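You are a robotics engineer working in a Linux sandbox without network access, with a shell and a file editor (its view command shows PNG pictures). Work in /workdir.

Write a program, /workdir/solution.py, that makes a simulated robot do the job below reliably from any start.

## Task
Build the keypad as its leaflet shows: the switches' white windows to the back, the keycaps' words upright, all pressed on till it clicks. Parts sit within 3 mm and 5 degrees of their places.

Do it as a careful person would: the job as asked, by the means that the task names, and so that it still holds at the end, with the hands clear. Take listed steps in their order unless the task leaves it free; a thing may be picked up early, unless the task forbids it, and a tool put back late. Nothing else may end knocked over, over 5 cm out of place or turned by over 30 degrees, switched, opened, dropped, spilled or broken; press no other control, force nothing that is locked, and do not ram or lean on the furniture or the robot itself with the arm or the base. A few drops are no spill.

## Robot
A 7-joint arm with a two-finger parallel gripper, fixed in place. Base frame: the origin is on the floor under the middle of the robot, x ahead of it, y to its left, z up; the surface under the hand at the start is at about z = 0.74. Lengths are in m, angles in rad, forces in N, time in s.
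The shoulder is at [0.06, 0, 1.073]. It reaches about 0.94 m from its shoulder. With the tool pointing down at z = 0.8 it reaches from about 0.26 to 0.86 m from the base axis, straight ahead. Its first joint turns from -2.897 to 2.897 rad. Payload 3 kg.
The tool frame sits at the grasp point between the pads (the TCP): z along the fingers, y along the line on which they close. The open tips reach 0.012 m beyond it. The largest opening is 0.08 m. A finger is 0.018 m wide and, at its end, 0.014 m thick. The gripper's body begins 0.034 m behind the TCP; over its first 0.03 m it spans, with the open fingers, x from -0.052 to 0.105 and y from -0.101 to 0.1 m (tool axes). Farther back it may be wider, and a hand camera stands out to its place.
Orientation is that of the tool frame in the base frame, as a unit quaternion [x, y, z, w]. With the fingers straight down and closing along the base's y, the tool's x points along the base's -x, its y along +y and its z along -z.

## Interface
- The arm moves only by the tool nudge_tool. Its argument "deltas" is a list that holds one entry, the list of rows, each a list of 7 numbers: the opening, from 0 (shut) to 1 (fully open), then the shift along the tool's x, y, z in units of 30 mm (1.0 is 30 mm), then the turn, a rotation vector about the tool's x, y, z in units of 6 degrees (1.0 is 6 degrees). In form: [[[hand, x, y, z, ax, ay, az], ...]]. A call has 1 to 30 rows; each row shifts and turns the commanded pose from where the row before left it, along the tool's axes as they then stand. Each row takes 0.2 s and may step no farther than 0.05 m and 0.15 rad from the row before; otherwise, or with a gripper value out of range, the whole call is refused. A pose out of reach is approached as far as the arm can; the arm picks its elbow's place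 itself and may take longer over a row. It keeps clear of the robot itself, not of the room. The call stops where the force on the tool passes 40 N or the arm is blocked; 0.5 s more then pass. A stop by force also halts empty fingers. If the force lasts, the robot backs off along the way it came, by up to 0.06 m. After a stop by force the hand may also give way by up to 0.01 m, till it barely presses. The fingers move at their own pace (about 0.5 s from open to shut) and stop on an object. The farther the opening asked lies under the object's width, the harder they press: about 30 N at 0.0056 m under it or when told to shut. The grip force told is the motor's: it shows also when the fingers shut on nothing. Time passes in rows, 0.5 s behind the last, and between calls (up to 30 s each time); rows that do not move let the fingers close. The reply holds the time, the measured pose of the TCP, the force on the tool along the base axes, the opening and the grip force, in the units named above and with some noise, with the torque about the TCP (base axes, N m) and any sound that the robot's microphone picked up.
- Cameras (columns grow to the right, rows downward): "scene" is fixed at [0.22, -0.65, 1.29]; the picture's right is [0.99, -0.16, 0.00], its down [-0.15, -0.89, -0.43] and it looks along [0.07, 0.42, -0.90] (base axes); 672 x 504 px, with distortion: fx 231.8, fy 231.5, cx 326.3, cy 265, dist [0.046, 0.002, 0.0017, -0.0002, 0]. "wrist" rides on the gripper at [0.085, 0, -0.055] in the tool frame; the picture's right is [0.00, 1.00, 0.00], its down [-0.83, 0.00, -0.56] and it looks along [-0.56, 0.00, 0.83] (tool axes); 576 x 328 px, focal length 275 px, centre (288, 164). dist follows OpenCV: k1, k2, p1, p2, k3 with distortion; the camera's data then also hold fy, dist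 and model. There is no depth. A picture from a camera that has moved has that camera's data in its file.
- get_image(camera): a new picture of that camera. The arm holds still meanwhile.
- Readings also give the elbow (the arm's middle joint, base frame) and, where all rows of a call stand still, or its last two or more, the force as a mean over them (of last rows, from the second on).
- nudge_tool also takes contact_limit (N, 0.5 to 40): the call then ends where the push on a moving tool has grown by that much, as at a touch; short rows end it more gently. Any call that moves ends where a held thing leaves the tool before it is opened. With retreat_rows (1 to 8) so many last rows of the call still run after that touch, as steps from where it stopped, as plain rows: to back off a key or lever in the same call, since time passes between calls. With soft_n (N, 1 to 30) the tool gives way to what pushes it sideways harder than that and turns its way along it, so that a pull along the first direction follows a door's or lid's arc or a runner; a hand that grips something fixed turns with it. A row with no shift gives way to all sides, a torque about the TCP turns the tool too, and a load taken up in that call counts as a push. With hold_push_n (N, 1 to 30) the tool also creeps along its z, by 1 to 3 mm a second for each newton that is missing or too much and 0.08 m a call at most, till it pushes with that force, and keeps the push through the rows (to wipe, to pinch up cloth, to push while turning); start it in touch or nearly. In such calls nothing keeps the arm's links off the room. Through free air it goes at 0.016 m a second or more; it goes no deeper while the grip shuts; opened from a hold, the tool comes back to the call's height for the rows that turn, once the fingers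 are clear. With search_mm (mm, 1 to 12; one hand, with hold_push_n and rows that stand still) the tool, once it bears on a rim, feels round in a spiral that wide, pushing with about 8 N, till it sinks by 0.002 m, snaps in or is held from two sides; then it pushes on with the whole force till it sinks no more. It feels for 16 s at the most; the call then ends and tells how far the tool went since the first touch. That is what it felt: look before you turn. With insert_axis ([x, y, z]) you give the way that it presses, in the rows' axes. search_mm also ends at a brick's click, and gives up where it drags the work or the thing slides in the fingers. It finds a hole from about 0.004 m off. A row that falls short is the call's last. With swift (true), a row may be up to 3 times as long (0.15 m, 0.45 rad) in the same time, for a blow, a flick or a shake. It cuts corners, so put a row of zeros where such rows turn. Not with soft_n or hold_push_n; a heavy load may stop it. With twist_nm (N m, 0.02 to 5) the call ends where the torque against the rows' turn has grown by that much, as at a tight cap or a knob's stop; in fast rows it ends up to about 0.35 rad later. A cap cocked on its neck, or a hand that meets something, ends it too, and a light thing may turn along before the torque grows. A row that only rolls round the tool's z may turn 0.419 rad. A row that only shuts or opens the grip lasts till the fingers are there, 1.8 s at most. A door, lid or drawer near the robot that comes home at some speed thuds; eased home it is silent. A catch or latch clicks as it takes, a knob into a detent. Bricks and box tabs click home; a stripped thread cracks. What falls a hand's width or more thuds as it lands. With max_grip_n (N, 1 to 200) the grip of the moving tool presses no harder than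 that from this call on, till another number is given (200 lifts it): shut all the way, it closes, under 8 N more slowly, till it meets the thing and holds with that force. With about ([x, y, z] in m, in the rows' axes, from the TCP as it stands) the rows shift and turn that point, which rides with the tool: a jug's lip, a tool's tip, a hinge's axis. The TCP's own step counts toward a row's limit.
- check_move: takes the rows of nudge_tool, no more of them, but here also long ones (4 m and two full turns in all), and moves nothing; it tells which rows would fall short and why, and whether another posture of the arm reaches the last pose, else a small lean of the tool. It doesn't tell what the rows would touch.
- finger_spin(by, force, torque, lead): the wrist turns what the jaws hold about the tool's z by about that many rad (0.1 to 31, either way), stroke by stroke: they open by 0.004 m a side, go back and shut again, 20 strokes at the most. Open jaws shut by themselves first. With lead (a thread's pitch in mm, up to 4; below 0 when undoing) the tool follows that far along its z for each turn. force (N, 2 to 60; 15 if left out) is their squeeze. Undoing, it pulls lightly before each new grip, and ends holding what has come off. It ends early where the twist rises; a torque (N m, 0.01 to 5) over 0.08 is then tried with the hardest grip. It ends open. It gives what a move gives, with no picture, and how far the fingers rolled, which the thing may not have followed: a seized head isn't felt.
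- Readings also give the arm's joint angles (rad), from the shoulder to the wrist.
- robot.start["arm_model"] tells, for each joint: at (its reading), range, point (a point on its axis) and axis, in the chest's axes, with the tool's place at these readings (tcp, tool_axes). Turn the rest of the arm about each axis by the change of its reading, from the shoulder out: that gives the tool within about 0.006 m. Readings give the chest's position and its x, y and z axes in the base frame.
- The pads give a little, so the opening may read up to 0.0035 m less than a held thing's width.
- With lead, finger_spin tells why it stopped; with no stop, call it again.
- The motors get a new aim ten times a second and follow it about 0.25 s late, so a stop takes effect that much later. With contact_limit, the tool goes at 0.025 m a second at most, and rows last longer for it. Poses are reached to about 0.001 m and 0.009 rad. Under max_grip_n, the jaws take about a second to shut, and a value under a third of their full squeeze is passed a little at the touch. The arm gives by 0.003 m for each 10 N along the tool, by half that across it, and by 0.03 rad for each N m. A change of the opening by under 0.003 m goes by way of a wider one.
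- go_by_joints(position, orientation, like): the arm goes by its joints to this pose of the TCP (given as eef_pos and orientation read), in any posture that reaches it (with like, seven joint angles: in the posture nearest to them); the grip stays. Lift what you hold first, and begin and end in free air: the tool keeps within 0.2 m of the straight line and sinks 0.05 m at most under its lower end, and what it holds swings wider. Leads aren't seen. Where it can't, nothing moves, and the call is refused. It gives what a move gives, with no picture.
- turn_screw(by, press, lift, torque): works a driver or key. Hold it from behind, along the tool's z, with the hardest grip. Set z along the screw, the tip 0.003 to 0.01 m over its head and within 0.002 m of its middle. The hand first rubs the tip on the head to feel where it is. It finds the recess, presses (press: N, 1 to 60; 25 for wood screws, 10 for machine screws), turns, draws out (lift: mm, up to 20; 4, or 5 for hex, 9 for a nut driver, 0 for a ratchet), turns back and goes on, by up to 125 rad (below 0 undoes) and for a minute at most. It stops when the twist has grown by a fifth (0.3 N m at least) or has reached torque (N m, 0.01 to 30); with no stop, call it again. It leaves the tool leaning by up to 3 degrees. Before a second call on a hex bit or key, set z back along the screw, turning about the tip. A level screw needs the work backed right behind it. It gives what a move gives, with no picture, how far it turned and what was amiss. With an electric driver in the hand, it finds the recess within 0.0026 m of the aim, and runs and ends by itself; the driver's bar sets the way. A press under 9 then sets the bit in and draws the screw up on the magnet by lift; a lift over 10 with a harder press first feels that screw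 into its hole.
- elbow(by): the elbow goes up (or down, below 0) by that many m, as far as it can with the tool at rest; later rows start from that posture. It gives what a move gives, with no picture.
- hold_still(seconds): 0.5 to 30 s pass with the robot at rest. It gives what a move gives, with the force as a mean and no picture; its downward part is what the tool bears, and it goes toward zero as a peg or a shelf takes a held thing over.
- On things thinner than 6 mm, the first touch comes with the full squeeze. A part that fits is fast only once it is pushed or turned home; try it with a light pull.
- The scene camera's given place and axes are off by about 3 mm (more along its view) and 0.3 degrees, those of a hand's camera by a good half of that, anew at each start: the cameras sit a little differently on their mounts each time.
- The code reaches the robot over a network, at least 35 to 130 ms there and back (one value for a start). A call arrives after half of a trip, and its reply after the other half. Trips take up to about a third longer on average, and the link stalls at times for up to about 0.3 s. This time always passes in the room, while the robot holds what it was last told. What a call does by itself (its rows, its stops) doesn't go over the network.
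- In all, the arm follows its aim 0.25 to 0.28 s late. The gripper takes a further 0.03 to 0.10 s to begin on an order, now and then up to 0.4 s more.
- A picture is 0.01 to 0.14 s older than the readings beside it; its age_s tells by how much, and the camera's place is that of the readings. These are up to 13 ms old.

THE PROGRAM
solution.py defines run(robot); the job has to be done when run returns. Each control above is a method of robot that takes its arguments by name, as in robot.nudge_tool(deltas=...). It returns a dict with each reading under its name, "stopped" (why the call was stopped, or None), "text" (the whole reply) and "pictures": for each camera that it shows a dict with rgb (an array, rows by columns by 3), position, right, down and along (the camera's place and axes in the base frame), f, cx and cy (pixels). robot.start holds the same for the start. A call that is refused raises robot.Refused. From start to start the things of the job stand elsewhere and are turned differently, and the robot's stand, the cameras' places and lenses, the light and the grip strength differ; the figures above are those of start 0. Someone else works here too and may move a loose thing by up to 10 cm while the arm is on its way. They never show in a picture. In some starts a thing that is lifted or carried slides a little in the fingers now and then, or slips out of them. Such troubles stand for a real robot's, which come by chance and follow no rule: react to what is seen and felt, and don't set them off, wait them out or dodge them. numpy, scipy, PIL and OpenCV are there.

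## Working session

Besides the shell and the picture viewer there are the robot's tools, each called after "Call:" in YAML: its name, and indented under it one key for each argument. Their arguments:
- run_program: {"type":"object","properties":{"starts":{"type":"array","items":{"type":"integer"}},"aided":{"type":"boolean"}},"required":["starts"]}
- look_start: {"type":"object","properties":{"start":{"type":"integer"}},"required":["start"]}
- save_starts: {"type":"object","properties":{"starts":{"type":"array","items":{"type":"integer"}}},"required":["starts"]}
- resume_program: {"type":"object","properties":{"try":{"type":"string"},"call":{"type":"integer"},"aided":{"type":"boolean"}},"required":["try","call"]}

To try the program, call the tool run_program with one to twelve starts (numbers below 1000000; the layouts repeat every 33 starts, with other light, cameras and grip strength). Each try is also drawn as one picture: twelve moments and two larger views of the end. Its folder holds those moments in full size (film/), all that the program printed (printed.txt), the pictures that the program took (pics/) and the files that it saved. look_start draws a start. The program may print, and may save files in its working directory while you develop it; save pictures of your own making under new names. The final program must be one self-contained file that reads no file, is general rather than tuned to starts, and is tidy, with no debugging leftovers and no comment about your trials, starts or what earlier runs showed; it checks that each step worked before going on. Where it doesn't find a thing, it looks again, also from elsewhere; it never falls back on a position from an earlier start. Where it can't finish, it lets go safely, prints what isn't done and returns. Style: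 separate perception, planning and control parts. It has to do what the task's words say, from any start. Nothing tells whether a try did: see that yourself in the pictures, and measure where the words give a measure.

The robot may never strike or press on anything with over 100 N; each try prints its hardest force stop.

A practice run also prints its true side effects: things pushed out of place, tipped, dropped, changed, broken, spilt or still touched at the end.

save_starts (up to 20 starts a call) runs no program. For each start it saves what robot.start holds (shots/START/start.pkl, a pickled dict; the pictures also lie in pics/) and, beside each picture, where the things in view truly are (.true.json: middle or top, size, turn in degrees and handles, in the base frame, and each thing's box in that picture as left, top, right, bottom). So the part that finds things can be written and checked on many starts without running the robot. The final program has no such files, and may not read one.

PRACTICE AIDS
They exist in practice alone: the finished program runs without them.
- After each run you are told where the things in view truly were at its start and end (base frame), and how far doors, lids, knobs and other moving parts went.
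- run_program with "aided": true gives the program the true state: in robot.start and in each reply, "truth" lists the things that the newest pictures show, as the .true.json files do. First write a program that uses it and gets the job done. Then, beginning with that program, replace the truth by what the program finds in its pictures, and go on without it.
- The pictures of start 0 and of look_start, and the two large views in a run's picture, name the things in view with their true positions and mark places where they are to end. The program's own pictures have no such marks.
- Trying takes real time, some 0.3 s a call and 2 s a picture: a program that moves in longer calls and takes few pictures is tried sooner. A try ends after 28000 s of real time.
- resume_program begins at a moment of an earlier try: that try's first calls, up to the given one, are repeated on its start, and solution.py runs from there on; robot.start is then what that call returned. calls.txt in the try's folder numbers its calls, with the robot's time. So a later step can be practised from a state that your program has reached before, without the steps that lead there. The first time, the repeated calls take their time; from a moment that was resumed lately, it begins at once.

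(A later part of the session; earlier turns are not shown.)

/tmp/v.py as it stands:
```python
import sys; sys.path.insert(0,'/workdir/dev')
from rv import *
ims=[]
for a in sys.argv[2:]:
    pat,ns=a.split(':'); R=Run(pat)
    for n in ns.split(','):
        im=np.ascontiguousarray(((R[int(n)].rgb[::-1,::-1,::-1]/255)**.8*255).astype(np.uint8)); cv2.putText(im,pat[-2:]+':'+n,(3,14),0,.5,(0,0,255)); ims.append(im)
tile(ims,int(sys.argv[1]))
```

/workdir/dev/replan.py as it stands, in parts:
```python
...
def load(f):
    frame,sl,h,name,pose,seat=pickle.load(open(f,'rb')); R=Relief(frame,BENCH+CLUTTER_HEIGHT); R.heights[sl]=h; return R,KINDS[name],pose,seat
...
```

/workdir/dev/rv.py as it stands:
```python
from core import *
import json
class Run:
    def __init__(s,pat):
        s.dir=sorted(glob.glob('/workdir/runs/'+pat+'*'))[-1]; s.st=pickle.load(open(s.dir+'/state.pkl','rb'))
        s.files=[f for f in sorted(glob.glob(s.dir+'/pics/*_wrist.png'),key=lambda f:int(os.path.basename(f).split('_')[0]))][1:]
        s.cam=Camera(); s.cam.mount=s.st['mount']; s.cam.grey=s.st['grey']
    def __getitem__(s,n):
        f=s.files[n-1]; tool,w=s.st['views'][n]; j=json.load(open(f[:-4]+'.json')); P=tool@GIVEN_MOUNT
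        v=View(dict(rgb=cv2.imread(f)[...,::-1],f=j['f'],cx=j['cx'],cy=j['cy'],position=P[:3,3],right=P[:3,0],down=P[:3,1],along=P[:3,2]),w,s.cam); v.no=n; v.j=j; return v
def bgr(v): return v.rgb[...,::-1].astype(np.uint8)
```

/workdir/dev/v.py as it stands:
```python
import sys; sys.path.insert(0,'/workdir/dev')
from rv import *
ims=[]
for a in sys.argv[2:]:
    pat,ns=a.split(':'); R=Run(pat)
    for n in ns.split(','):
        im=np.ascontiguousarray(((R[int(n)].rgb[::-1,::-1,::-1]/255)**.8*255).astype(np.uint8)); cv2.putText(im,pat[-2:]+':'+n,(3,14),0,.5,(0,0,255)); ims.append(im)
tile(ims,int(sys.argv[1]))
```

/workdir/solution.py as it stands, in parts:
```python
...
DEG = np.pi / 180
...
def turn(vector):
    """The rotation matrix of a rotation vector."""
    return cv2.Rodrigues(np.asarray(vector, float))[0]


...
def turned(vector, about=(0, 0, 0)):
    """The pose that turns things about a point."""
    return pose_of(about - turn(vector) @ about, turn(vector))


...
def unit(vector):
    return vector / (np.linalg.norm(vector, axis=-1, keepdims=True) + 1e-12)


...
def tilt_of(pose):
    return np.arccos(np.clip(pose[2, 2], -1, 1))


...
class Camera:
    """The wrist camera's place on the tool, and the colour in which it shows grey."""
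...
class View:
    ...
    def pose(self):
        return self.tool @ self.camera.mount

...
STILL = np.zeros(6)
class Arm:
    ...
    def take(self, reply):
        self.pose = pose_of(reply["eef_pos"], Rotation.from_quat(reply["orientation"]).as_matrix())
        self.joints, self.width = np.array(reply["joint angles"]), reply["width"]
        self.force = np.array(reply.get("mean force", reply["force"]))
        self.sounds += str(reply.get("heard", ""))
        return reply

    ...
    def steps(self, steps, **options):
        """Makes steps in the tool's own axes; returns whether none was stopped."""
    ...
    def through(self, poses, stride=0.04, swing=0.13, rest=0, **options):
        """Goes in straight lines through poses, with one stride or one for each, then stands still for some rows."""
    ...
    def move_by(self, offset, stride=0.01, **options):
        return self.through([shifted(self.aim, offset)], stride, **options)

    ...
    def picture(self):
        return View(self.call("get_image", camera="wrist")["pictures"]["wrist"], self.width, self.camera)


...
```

View /tmp/a.png

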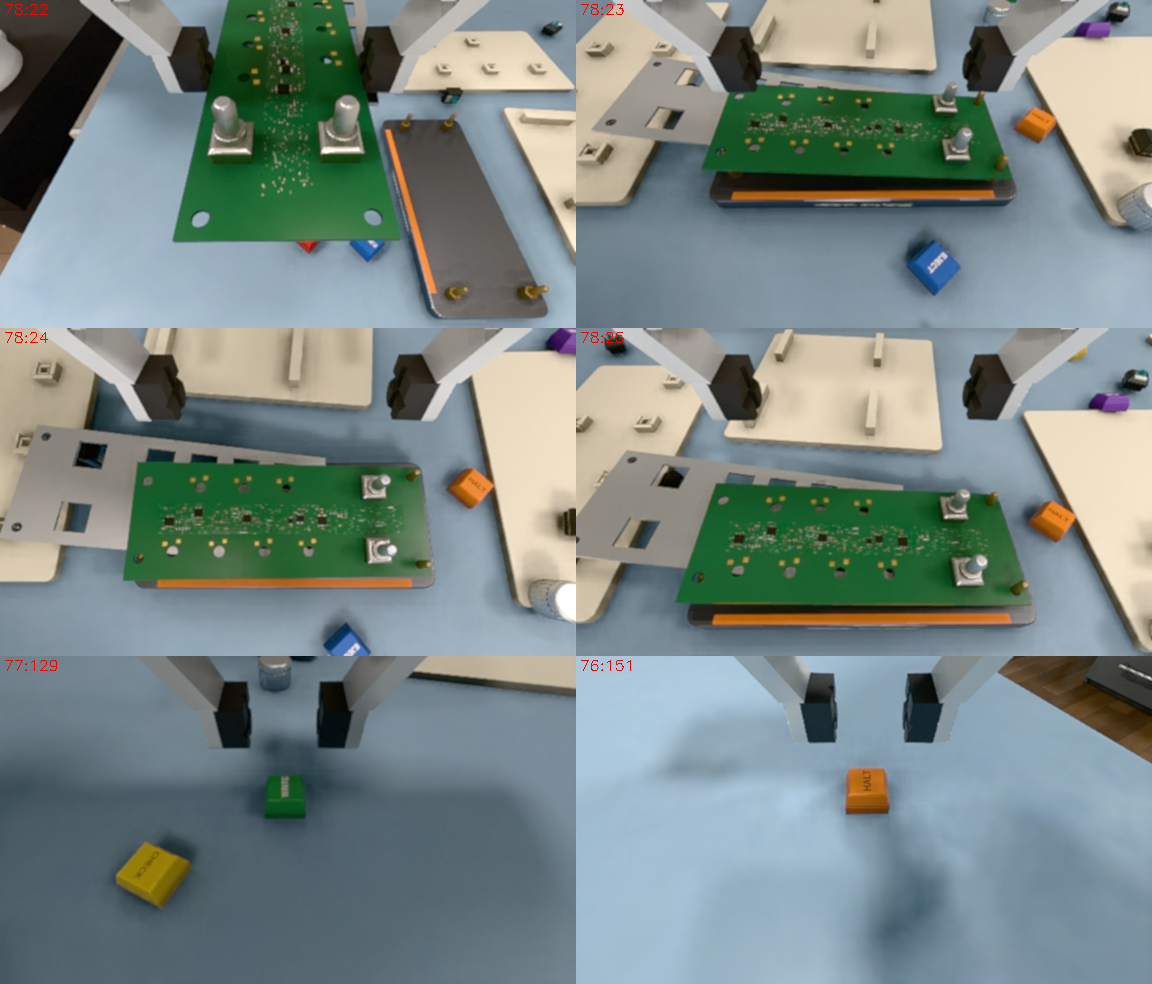

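```bash
cd /workdir/dev; python v.py 2 036_start78:16,17,18,19,20,21; cd ..; head -70 runs/036_start79/log.txt | grep -v "fit follow\|fit pick\|survey" | cut -c1-200 | sed 's/ q \[.*//'
```

```text
[   2    2s p1]   find_base 0.63 [ 559.3 -206.1  752. ] yaw -90.0 tilt 0.0
[  12   21s p6]   refind 0.69 [ 560.  -205.5  752. ] yaw -90.2 tilt 0.0 [-0.66  0.79 -0.   -0.    0.   -0.2 ]
[  30   52s p14] STEP board real 38
[  34   59s p16]   seen board [15, 16] [ 753.  -159.5  760.1] yaw 116.0 tilt 3.4 edge 0.60 ov 0.95  belief 1.77
[  34   59s p16]   grasp MOUNTS hold 0 r 0.690 twist 127 lean 3 pitch 0 askew 0 open 7.0 tip [36.  -3.2]
[  41   78s p17]   picked w 56.8 off [0.21 0.   1.19]
[  44   86s p18]   fit regard_held [18] score 0.37 moved [-0.78  0.25  2.72 -0.79  0.55 -0.02]
[  44   86s p18] MISHAP there is no free place for the board [0.4337, -0.241, 0.8832] w 0.0568
[  45   87s p18] MISHAP there is no free place for the board [0.4337, -0.241, 0.8832] w 0.0568
[  47   99s p18]    stopped stopped in row 19: the force on the tool changed by as much as was asked; the commanded pose now lies on the r [0.4344, -0.2413, 0.7649] [-0.2, 0.7, -0.1]
[  48  100s p18]    stopped stopped in row 2: the force on the tool changed by as much as was asked; the commanded pose now lies on the ro [0.4349, -0.2414, 0.7636] [-0.4, 0.5, -0.3]
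[  49  101s p18]    stopped stopped in row 3: the force on the tool changed by as much as was asked; the commanded pose now lies on the ro [0.4349, -0.2411, 0.7633] [0.6, -1.1, -0.6]
[  49  101s p18]   let go [ 434.9 -241.1  763.3] yaw 89.8 tilt 179.7 F [ 0.6 -1.1 -0.6]
[  67  130s p26] STEP board real 101
[  67  130s p26]   fit fit_at_seat [25, 26] score 0.24 moved [-0.24 -1.35 -0.49 -4.4  -0.23 -0.11]
[  67  130s p26]   INSEAT False
[  71  138s p28]   seen board [27, 28] [ 434.3 -206.2  756.3] yaw -90.8 tilt 4.0 edge 0.63 ov 0.85  belief 1.90
[  71  138s p28]   grasp rest 0 hold 9 r 0.437 twist 184 lean 2 pitch 6 askew 0 open 7.0 tip [-0.47  8.52]
[  81  163s p29]   picked w 7.7 off [-0.43  0.   -0.52]
[  83  170s p29]    stopped stopped in row 5: the force on the tool changed by as much as was asked; the commanded pose now lies on the ro [0.4117, 0.0947, 0.7696] [0.1, -0.1, -0.6]
[  84  171s p29]    stopped stopped in row 3: the force on the tool changed by as much as was asked; the commanded pose now lies on the ro [0.4113, 0.0949, 0.7695] [0.0, 0.6, -1.2]
[  84  171s p29]   let go [411.3  94.9 769.5] yaw -29.9 tilt 174.2 F [ 0.   0.6 -1.2]
[  91  185s p31]   seen board [30, 31] [422.2 144.2 749.5] yaw -92.0 tilt 4.2 edge 0.55 ov 0.53  belief 1.51
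[  91  185s p31]   grasp MOUNTS hold 0 r 0.380 twist 70 lean 4 pitch 0 askew 0 open 7.0 tip [24.  -3.2]
[  95  200s p32]    stopped stopped in row 12: the force on the tool changed by as much as was asked; the commanded pose now lies on the r [0.4199, 0.1203, 0.7594] [-0.6, 0.7, -0.5]
[  96  201s p32]    stopped stopped in row 2: the force on the tool changed by as much as was asked; the commanded pose now lies on the ro [0.4198, 0.1202, 0.7595] [0.2, 1.1, -0.2]
[  96  201s p32] MISHAP the fingers met something beside the board [0.4198, 0.1202, 0.7595] w 0.0649
[ 114  232s p40] STEP board real 189
[ 114  232s p40]   fit fit_at_seat [39, 40] score 0.24 moved [-0.03 -1.24 -0.21 -4.76 -0.07 -0.12]
[ 114  232s p40]   INSEAT False
[ 118  244s p42]   seen board [41, 42] [422.1 144.8 749.4] yaw -91.3 tilt 4.8 edge 0.60 ov 0.43  belief 1.76
[ 118  244s p42]   grasp MOUNTS hold 0 r 0.377 twist 72 lean 5 pitch 0 askew 0 open 7.0 tip [36.  -3.2]
[ 124  262s p43]   picked w 56.9 off [-0.42  0.   -0.69]
[ 126  267s p44]   fit regard_held [44] score 0.59 moved [-0.71 -0.1   0.79  0.28  0.14 -0.15]
[ 137  280s p44]   creep 0.1,-0.4,12.6(0,0,-0.8) 0.1,-0.3,11.0(0,0,-0.3) -0.2,-0.0,9.8(0,0,-0.3) -0.1,-0.2,8.5(0,0,-0.1)
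[ 144  289s p44]   creep -0.2,-0.1,7.6(-0,0,0.0) -0.2,-0.4,6.7(0,-0,0.5) -0.7,-0.5,5.0(1,1,0.7) -0.6,-0.7,3.9(1,0,0.4) -0.4,-0.5,3.6(-0,-0,2.6) 0.2,-0.4,3.5(-1,1,5.2) 0.2,-0.3,3.3(-1,-1,7.4)
[ 144  289s p44]   let go [ 559.8 -241.8  772.6] yaw -90.1 tilt 179.5 F [-0.76  1.    7.41]
[ 152  300s p47] MISHAP the board does not show in its seat [0.5912, -0.205, 0.8325] w 0.0801
[ 172  331s p55]   find_base 0.00 [0. 0. 0.] yaw 0.0 tilt 0.0
[ 172  331s p55]   find_base 0.00 [0. 0. 0.] yaw 0.0 tilt 0.0
[ 172  331s p55]   find_base 0.00 [0. 0. 0.] yaw 0.0 tilt 0.0
[ 172  331s p55]   find_base 0.00 [0. 0. 0.] yaw 0.0 tilt 0.0
[ 172  331s p55]   find_base 0.00 [0. 0. 0.] yaw 0.0 tilt 0.0
[ 172  331s p55]   find_base 0.00 [0. 0. 0.] yaw 0.0 tilt 0.0
[ 172  331s p55]   find_base 0.42 [ 884.  -342.8  752. ] yaw -89.7 tilt 0.0
[ 172  331s p55]   find_base 0.44 [1081.9 -319.1  752. ] yaw -121.4 tilt 0.0
[ 174  333s p56]   refind 0.37 [ 559.9 -205.1  752. ] yaw -90.3 tilt 0.0 [-0.19 -0.15 -0.   -0.   -0.   -0.14]
[ 178  338s p58] STEP board real 288
[ 178  338s p58]   fit fit_at_seat [57, 58] score 0.19 moved [ 0.58 -0.18  2.65  2.43  0.96  1.13]
[ 178  338s p58]   INSEAT False
```

View /tmp/a.png

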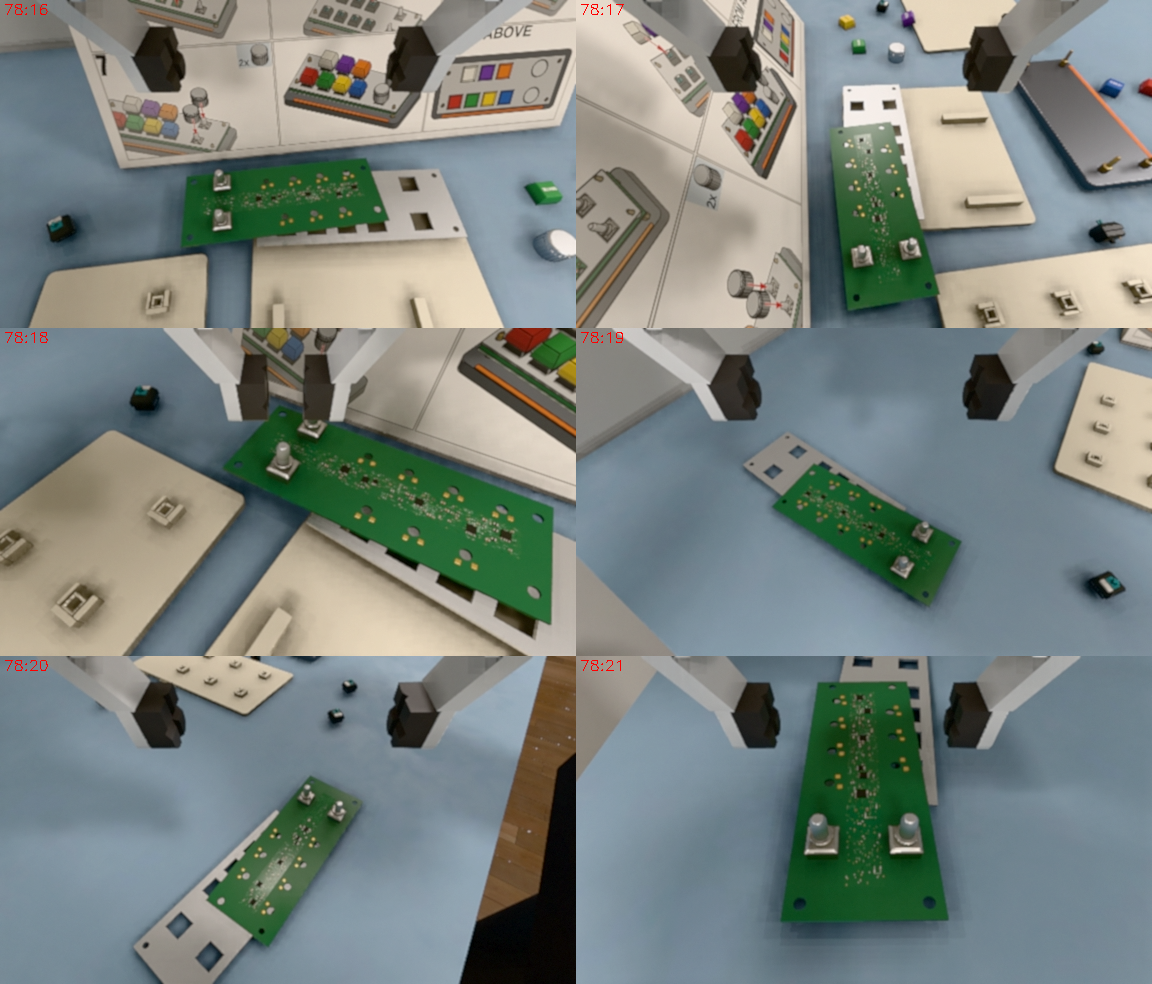

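```bash
cd /workdir/dev; python v.py 2 036_start79:15,16,18,27,31,44,46,57
```

```text
(no output)
```

View /tmp/a.png

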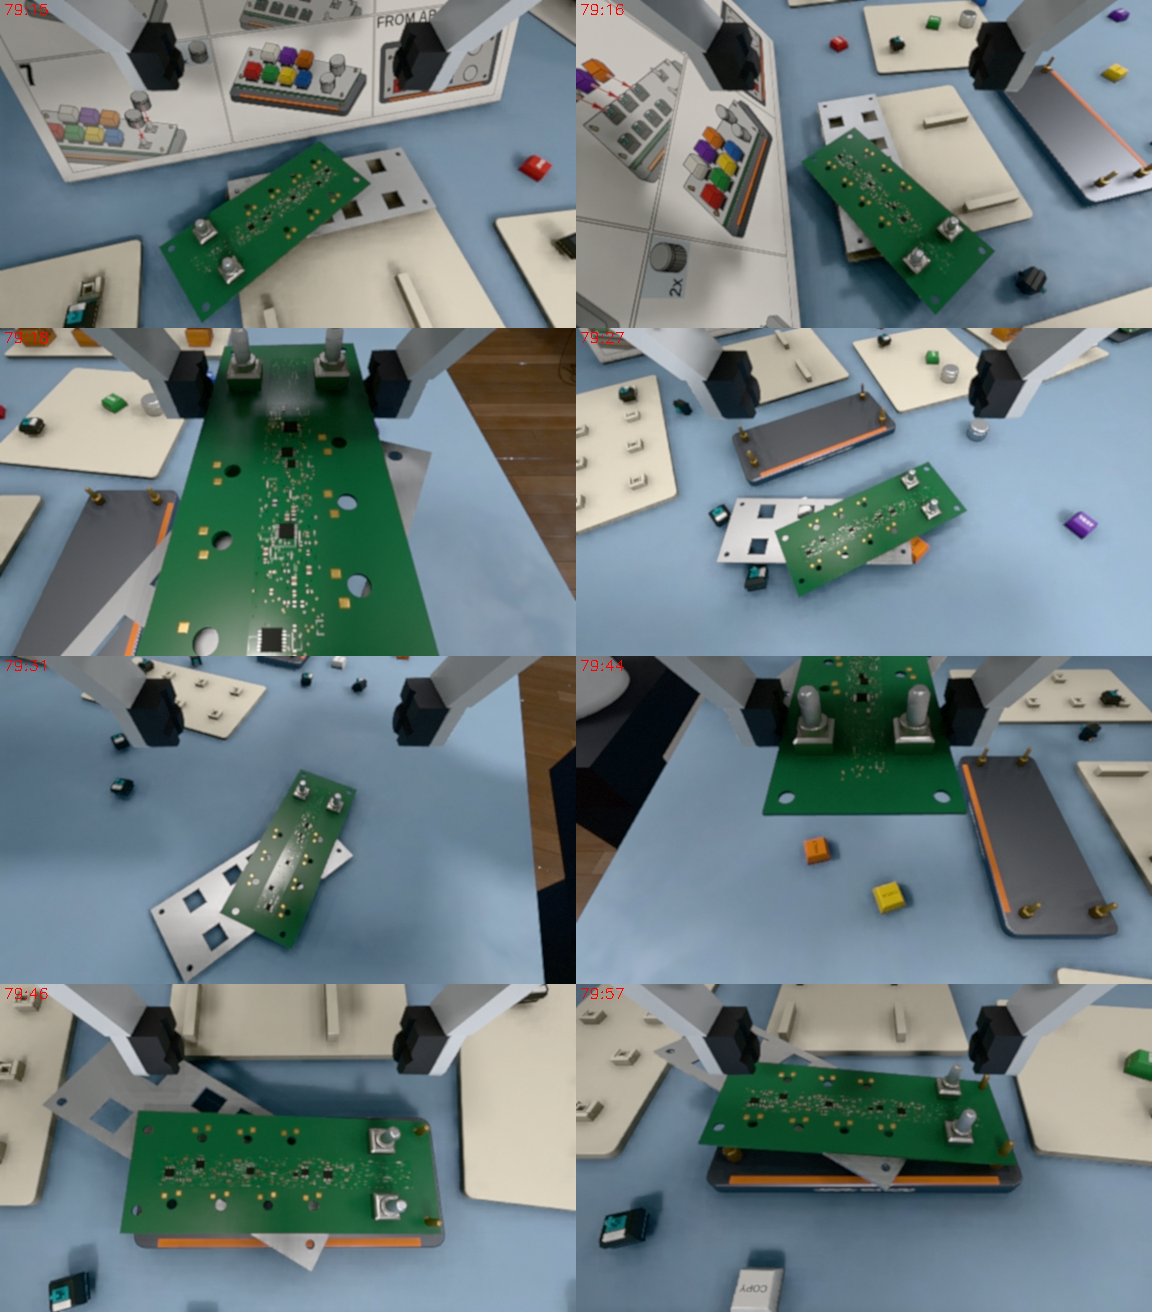

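```bash
cd /workdir; sed -n 34,46p runs/036_start79/calls.txt | cut -c1-150; sed -n 38,50p runs/036_start78/calls.txt | cut -c1-150; cat dev/rv.py; python - <<'E'
import json,glob
for s in (12,13,6,18):
    f=glob.glob(f'/workdir/shots/{s}/pics/*scene*.true.json')+glob.glob(f'/workdir/shots/{s}/*scene*.true.json')
    d=json.load(open(f[0]))
    for t in (d if isinstance(d,list) else d.get('things',d)):
        if 'board' in str(t.get('name')) and 'keypad' in t['name'] or 'switch plate' in str(t.get('name')): print(s,t)
E
```

```text
34 59.1 s get_image
35 69.6 s nudge_tool
36 71.2 s nudge_tool
37 71.2 s get_image
38 72.3 s nudge_tool
39 75.2 s nudge_tool
40 76.2 s nudge_tool
41 77.7 s nudge_tool
42 84.3 s nudge_tool
43 85.5 s nudge_tool
44 85.5 s get_image
45 87.4 s nudge_tool
46 94.5 s nudge_tool
38 78.4 s nudge_tool
39 78.5 s get_image
40 79.7 s nudge_tool
41 82.7 s nudge_tool
42 83.8 s nudge_tool
43 84.8 s nudge_tool
44 85.9 s nudge_tool
45 86.9 s nudge_tool
46 88.5 s nudge_tool
47 95.3 s nudge_tool
48 97.4 s nudge_tool
49 98.8 s nudge_tool
50 99.8 s nudge_tool
from core import *
import json
class Run:
    def __init__(s,pat):
        s.dir=sorted(glob.glob('/workdir/runs/'+pat+'*'))[-1]; s.st=pickle.load(open(s.dir+'/state.pkl','rb'))
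        s.files=[f for f in sorted(glob.glob(s.dir+'/pics/*_wrist.png'),key=lambda f:int(os.path.basename(f).split('_')[0]))][1:]
        s.cam=Camera(); s.cam.mount=s.st['mount']; s.cam.grey=s.st['grey']
    def __getitem__(s,n):
        f=s.files[n-1]; tool,w=s.st['views'][n]; j=json.load(open(f[:-4]+'.json')); P=tool@GIVEN_MOUNT
        v=View(dict(rgb=cv2.imread(f)[...,::-1],f=j['f'],cx=j['cx'],cy=j['cy'],position=P[:3,3],right=P[:3,0],down=P[:3,1],along=P[:3,2]),w,s.cam); v.no=n; v.j=j; return v
def bgr(v): return v.rgb[...,::-1].astype(np.uint8)
12 {'name': 'keypad board', 'centre': [0.774, -0.085, 0.766], 'size': [0.15, 0.058, 0.024], 'yaw': 91.0, 'tilt': 1, 'foot_top_z': [0.753, 0.78], 'box': [398, 265, 454, 302]}
12 {'name': 'switch plate', 'centre': [0.763, -0.139, 0.754], 'size': [0.15, 0.058, 0.005], 'yaw': -94.0, 'tilt': 0, 'foot_top_z': [0.752, 0.757], 'box': [409, 277, 465, 317]}
13 {'name': 'keypad board', 'centre': [0.753, -0.159, 0.768], 'size': [0.15, 0.058, 0.024], 'yaw': 116.0, 'tilt': 3, 'foot_top_z': [0.751, 0.784], 'box': [495, 314, 561, 380]}
13 {'name': 'switch plate', 'centre': [0.759, -0.204, 0.754], 'size': [0.15, 0.058, 0.005], 'yaw': -90.0, 'tilt': 0, 'foot_top_z': [0.752, 0.757], 'box': [516, 336, 557, 402]}
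6 {'name': 'keypad board', 'centre': [0.814, -0.106, 0.765], 'size': [0.15, 0.058, 0.024], 'yaw': -10.0, 'tilt': 1, 'foot_top_z': [0.751, 0.779], 'box': [324, 213, 362, 241]}
6 {'name': 'switch plate', 'centre': [0.86, -0.098, 0.754], 'size': [0.15, 0.058, 0.005], 'yaw': -88.0, 'tilt': 0, 'foot_top_z': [0.752, 0.757], 'box': [326, 209, 370, 230]}
18 {'name': 'keypad board', 'centre': [0.652, 0.479, 0.765], 'size': [0.15, 0.058, 0.024], 'yaw': -56.0, 'tilt': 1, 'foot_top_z': [0.752, 0.778], 'box': [326, 252, 360, 271]}
18 {'name': 'switch plate', 'centre': [0.716, 0.498, 0.754], 'size': [0.15, 0.058, 0.005], 'yaw': -45.0, 'tilt': 0, 'foot_top_z': [0.752, 0.757], 'box': [339, 250, 372, 267]}
```

```bash
cd /workdir; cat src/40_kin.py | sed -n 1,40p; cat > dev/exph.py <<'E'

import pickle as _p
def setup(robot):
    st = _p.load(open('/workdir/shots/13/start.pkl', 'rb')) if False else None
    class A(Arm):
        def __init__(s, robot):
            s.robot = robot; s.camera = Camera(); s.hand = 0.0; s.sounds = ''; s.take(robot.start); s.aim = s.pose
    return A(robot)
def P(arm, t=''): print(t, np.round(arm.pose[:3, 3] * 1e3, 1), 'tilt %.1f' % (180 - tilt_of(arm.pose) / DEG), 'w %.1f' % (arm.width * 1e3), 'F', arm.force, arm.sounds); arm.sounds = ''
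def weigh(arm, t=3):
    r = arm.robot.hold_still(seconds=t); arm.take(r); print('   weigh', r.get('mean force'), r.get('ft_torque'), [k for k in r if 'mean' in k])
E
cat > dev/exp1.py <<'E'
def run(robot):
    arm = setup(robot); P(arm); weigh(arm); weigh(arm)
    arm.move_by(np.array([-0.33, 0.3, 0.07]), 0.03); P(arm); weigh(arm); arm.picture()
    home = arm.pose
    for ax, ang in ((Y, 35), (Y, -35), (X, 35), (X, -35)):
        arm.through([home @ turned(ax * ang * DEG)], rest=5); P(arm, 'tilt'); arm.picture()
    arm.through([home], rest=3); weigh(arm)
    for k in range(3):
        arm.steps([np.r_[0, 0, 0.05, 0, 0, 0], np.r_[0, 0, -0.05, 0, 0, 0]] * 3 + [STILL] * 2, swift=True); P(arm, 'shake'); weigh(arm, 2)
    arm.picture()
E
cat src/*.py dev/exph.py dev/exp1.py > solution.py
```

```text
# ======================================================================================
# Planning
# ======================================================================================

def tool_down(facing):
    """The axes of a tool that points down while its camera looks towards a heading."""
    return turn(Z * facing) @ np.diag([-1.0, 1.0, -1.0])


class Kinematics:
    """The arm's joints for given poses of the tool, and paths that suit them."""

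    MARGIN = 0.1
    STRAIGHTEST_ELBOW = 0.66
    UPRIGHT = np.array([0, 0, 1, 0, 0.5, 0, 0])     # how much each joint is to stay near zero

    def __init__(self, start):
        model = start["arm_model"]
        chest = pose_of(start["chest position"], np.array(start["chest axes"]).T)
        self.rest = np.array(model["at"])
        self.points = apply(chest, model["point"])
        self.axes = unit(np.array(model["axis"]) @ chest[:3, :3].T)
        self.tool = chest @ pose_of(model["tcp"], np.array(model["tool_axes"]).T)
        self.shoulder = self.points[0] * (1, 1, 0)
        self.low, self.high = (np.array(model["range"]) + (self.MARGIN, -self.MARGIN)).T
        self.low[3] = self.STRAIGHTEST_ELBOW
        self.middle_roll = (self.low[6] + self.high[6]) / 2

    def forward(self, joints):
        """For rows of joint angles: the tool's poses, and a point on and the direction of each axis."""
        carried, points, axes = np.eye(4)[None], [], []
        for angles, point, axis in zip((joints - self.rest).T, self.points, self.axes):
            link = np.tile(np.eye(4), (len(joints), 1, 1))
            link[:, :3, :3] = Rotation.from_rotvec(np.outer(angles, axis)).as_matrix()
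            link[:, :3, 3] = point - link[:, :3, :3] @ point
            carried = carried @ link
            points.append(carried[:, :3, :3] @ point + carried[:, :3, 3])
            axes.append(carried[:, :3, :3] @ axis)
        return carried @ self.tool, np.stack(points, 1), np.stack(axes, 1)
```

Call:
resume_program:
  try: "036_start79"
  call: 41

```text
start 79: the program ran to its end; ended at 126 s after 22 calls; force stops 0; side effects: kp board is still touched; picture: runs/037_start79/film.png
truly, at the start (base frame, m): keypad board middle [0.753, -0.159, 0.768], turned 116.0 degrees; switch plate middle [0.759, -0.204, 0.754], turned -90.0 degrees; key switch middle [0.681, -0.359, 0.755], turned 96.0 degrees; red keycap middle [0.747, -0.391, 0.745], turned 117.0 degrees; key switch middle [0.502, -0.096, 0.749], turned 105.0 degrees; green keycap middle [0.618, -0.399, 0.751], turned -33.0 degrees; key switch middle [0.442, -0.113, 0.749], turned 160.0 degrees; yellow keycap middle [0.45, -0.26, 0.745], turned -162.0 degrees; key switch middle [0.671, -0.083, 0.748], turned 33.0 degrees; blue keycap middle [0.528, -0.444, 0.75], turned -154.0 degrees; key switch middle [0.715, -0.031, 0.755], turned -93.0 degrees; white keycap middle [0.478, -0.159, 0.745], turned 89.0 degrees; key switch middle [0.647, 0.101, 0.749], turned 57.0 degrees; purple keycap middle [0.352, -0.367, 0.745], turned -172.0 degrees; key switch middle [0.6, 0.152, 0.749], turned 14.0 degrees; orange keycap middle [0.401, -0.227, 0.745], turned 110.0 degrees
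truly, at the end (base frame, m): keypad board middle [0.424, 0.139, 0.864], turned 116.0 degrees; switch plate middle [0.428, 0.096, 0.849], turned -93.0 degrees; key switch middle [0.681, -0.359, 0.755], turned 96.0 degrees; red keycap middle [0.747, -0.391, 0.745], turned 117.0 degrees; key switch middle [0.502, -0.096, 0.749], turned 105.0 degrees; green keycap middle [0.618, -0.399, 0.751], turned -33.0 degrees; key switch middle [0.442, -0.113, 0.749], turned 160.0 degrees; yellow keycap middle [0.45, -0.26, 0.745], turned -162.0 degrees; key switch middle [0.671, -0.083, 0.748], turned 33.0 degrees; blue keycap middle [0.528, -0.444, 0.75], turned -154.0 degrees; white keycap middle [0.478, -0.159, 0.745], turned 89.0 degrees; purple keycap middle [0.352, -0.367, 0.745], turned -172.0 degrees; orange keycap middle [0.401, -0.227, 0.745], turned 110.0 degrees; knurled knob middle [0.482, -0.362, 0.748], turned -89.0 degrees; knurled knob middle [0.573, -0.392, 0.754], turned 136.0 degrees; switch rack middle [0.654, -0.005, 0.746], turned -90.0 degrees
 [ 738.3 -127.1  796.3] tilt 3.6 w 56.9 F [ 0.2  0.2 -0.3] 
   weigh [-0.02, 0.1, -0.74] [0.07, 0.03, -0.01] ['mean force']
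   weigh [0.02, -0.06, -0.47] [0.01, -0.01, 0.02] ['mean force']
 [408.6 173.5 866.4] tilt 3.6 w 56.9 F [0.4 0.6 0.3] 
   weigh [0.0, -0.16, -0.68] [0.02, 0.02, 0.01] ['mean force']
tilt [409.6 173.9 866.9] tilt 32.5 w 56.9 F [-0.08 -0.25 -0.64] 
tilt [409.9 174.6 866.8] tilt 37.6 w 56.9 F [-0.06  0.22 -0.83] 
tilt [408.9 172.6 865.9] tilt 32.5 w 56.9 F [-0.07 -0.25 -0.73] 
tilt [409.1 172.6 866. ] tilt 37.5 w 56.9 F [-0.08  0.07 -0.77] 
   weigh [0.08, -0.03, -0.8] [0.05, -0.01, 0.0] ['mean force']
shake [409.  172.9 864.9] tilt 3.4 w 56.9 F [-0.28 -0.34  0.57] 
   weigh [-0.07, 0.04, -0.65] [0.01, 0.0, -0.02] ['mean force']
shake [409.4 174.8 867.3] tilt 3.4 w 56.9 F [-0.37 -0.18  0.21] 
   weigh [-0.07, -0.03, -0.73] [0.03, 0.03, 0.02] ['mean force']
shake [408.3 171.  864.6] tilt 3.4 w 56.9 F [-0.42 -0.38  0.12] 
   weigh [-0.17, -0.02, -0.58] [0.08, 0.0, 0.0] ['mean force']
```

```bash
cd /workdir; cat runs/036_start79/pics/000_scene.json | head -c 600; cat > dev/exp1.py <<'E'
def run(robot):
    arm = setup(robot); P(arm)
    arm.move_by(np.array([-0.25, 0.0, 0.25]), 0.03)
    c = robot.get_image(camera='scene')['pictures']['scene']; eye, along = np.array(c['position']), np.array(c['along']); print(eye, along)
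    for tiltdeg in (35, 80):
        done = False
        for a in range(0, 360, 45):
            for b in range(0, 360, 90):
                side = turn(along * a * DEG) @ unit(np.cross(along, Z))
                z = turn(side * tiltdeg * DEG) @ -along
                x = turn(z * b * DEG) @ side
                axes = np.array([x, np.cross(z, x), z]).T
                pos = eye + along * 0.17 + x * 0.04
                try:
                    r = robot.go_by_joints(position=pos.tolist(), orientation=Rotation.from_matrix(axes).as_quat().tolist())
                except robot.Refused as e: continue
                arm.take(r); P(arm, '%d %d' % (a, b)); robot.get_image(camera='scene'); done += 1
                if done >= 2: break
            if done >= 2: break
E
cat src/*.py dev/exph.py dev/exp1.py > solution.py
```

```text
{"position": [0.05, -0.65, 1.45], "right": [0.6901, -0.7237, 0.0], "down": [-0.3687, -0.3516, -0.8605], "along": [0.6227, 0.5938, -0.5095], "f": 303.1, "cx": 326.3, "cy": 265.0, "fy": 302.8, "dist": [0.046, 0.002, 0.0017, -0.0002, 0], "model": "radial", "age_s": 0.063}
```

Call:
resume_program:
  try: "036_start79"
  call: 41

```text
start 79: the program ran to its end; ended at 93 s after 10 calls; force stops 0; side effects: kp board is still touched; picture: runs/038_start79/film.png
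truly, at the start (base frame, m): keypad board middle [0.753, -0.159, 0.768], turned 116.0 degrees; switch plate middle [0.759, -0.204, 0.754], turned -90.0 degrees; key switch middle [0.681, -0.359, 0.755], turned 96.0 degrees; red keycap middle [0.747, -0.391, 0.745], turned 117.0 degrees; key switch middle [0.502, -0.096, 0.749], turned 105.0 degrees; green keycap middle [0.618, -0.399, 0.751], turned -33.0 degrees; key switch middle [0.442, -0.113, 0.749], turned 160.0 degrees; yellow keycap middle [0.45, -0.26, 0.745], turned -162.0 degrees; key switch middle [0.671, -0.083, 0.748], turned 33.0 degrees; blue keycap middle [0.528, -0.444, 0.75], turned -154.0 degrees; key switch middle [0.715, -0.031, 0.755], turned -93.0 degrees; white keycap middle [0.478, -0.159, 0.745], turned 89.0 degrees; key switch middle [0.647, 0.101, 0.749], turned 57.0 degrees; purple keycap middle [0.352, -0.367, 0.745], turned -172.0 degrees; key switch middle [0.6, 0.152, 0.749], turned 14.0 degrees; orange keycap middle [0.401, -0.227, 0.745], turned 110.0 degrees
truly, at the end (base frame, m): keypad board middle [0.115, -0.588, 1.413], turned 44.0 degrees; switch plate middle [0.076, -0.606, 1.431], turned -172.0 degrees; key switch middle [0.681, -0.359, 0.755], turned 96.0 degrees; red keycap middle [0.747, -0.391, 0.745], turned 117.0 degrees; key switch middle [0.502, -0.096, 0.749], turned 105.0 degrees; green keycap middle [0.618, -0.399, 0.751], turned -33.0 degrees; key switch middle [0.442, -0.113, 0.749], turned 160.0 degrees; yellow keycap middle [0.45, -0.26, 0.745], turned -162.0 degrees; key switch middle [0.671, -0.083, 0.748], turned 33.0 degrees; blue keycap middle [0.528, -0.444, 0.75], turned -154.0 degrees; white keycap middle [0.478, -0.159, 0.745], turned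 89.0 degrees; purple keycap middle [0.352, -0.367, 0.745], turned -172.0 degrees; orange keycap middle [0.401, -0.227, 0.745], turned 110.0 degrees; knurled knob middle [0.482, -0.362, 0.748], turned -89.0 degrees; knurled knob middle [0.573, -0.392, 0.754], turned 136.0 degrees
 [ 738.3 -127.1  796.3] tilt 3.6 w 56.9 F [ 0.2  0.2 -0.3] 
[ 0.05 -0.65  1.45] [ 0.6227  0.5938 -0.5095]
0 0 [ 183.3 -578.3 1363.3] tilt 85.9 w 56.9 F [ 0.4  0.5 -0.5] 
0 90 [ 153.4 -551.1 1403.3] tilt 85.6 w 56.9 F [-0.5 -0.4 -1.5] 
0 0 [ 182.7 -578.5 1362.9] tilt 40.6 w 56.9 F [-0.6 -0.7 -2.1] 
0 90 [ 134.1 -570.1 1389.4] tilt 40.7 w 56.9 F [ 0.1  0.  -0.1]
```

```bash
cd /workdir; ls runs/038_start79/pics | tail -12; python - <<'E'
import cv2,glob,numpy as np
fs=sorted(glob.glob('/workdir/runs/038_start79/pics/*scene.png'))[-4:]
ims=[cv2.imread(f) for f in fs]
cv2.imwrite('/tmp/a.png',np.vstack([np.hstack(ims[:2]),np.hstack(ims[2:])]))
E
```

```text
055_scene.json
055_scene.png
057_scene.json
057_scene.png
059_scene.json
059_scene.png
061_scene.json
061_scene.png
063_scene.json
063_scene.png
```

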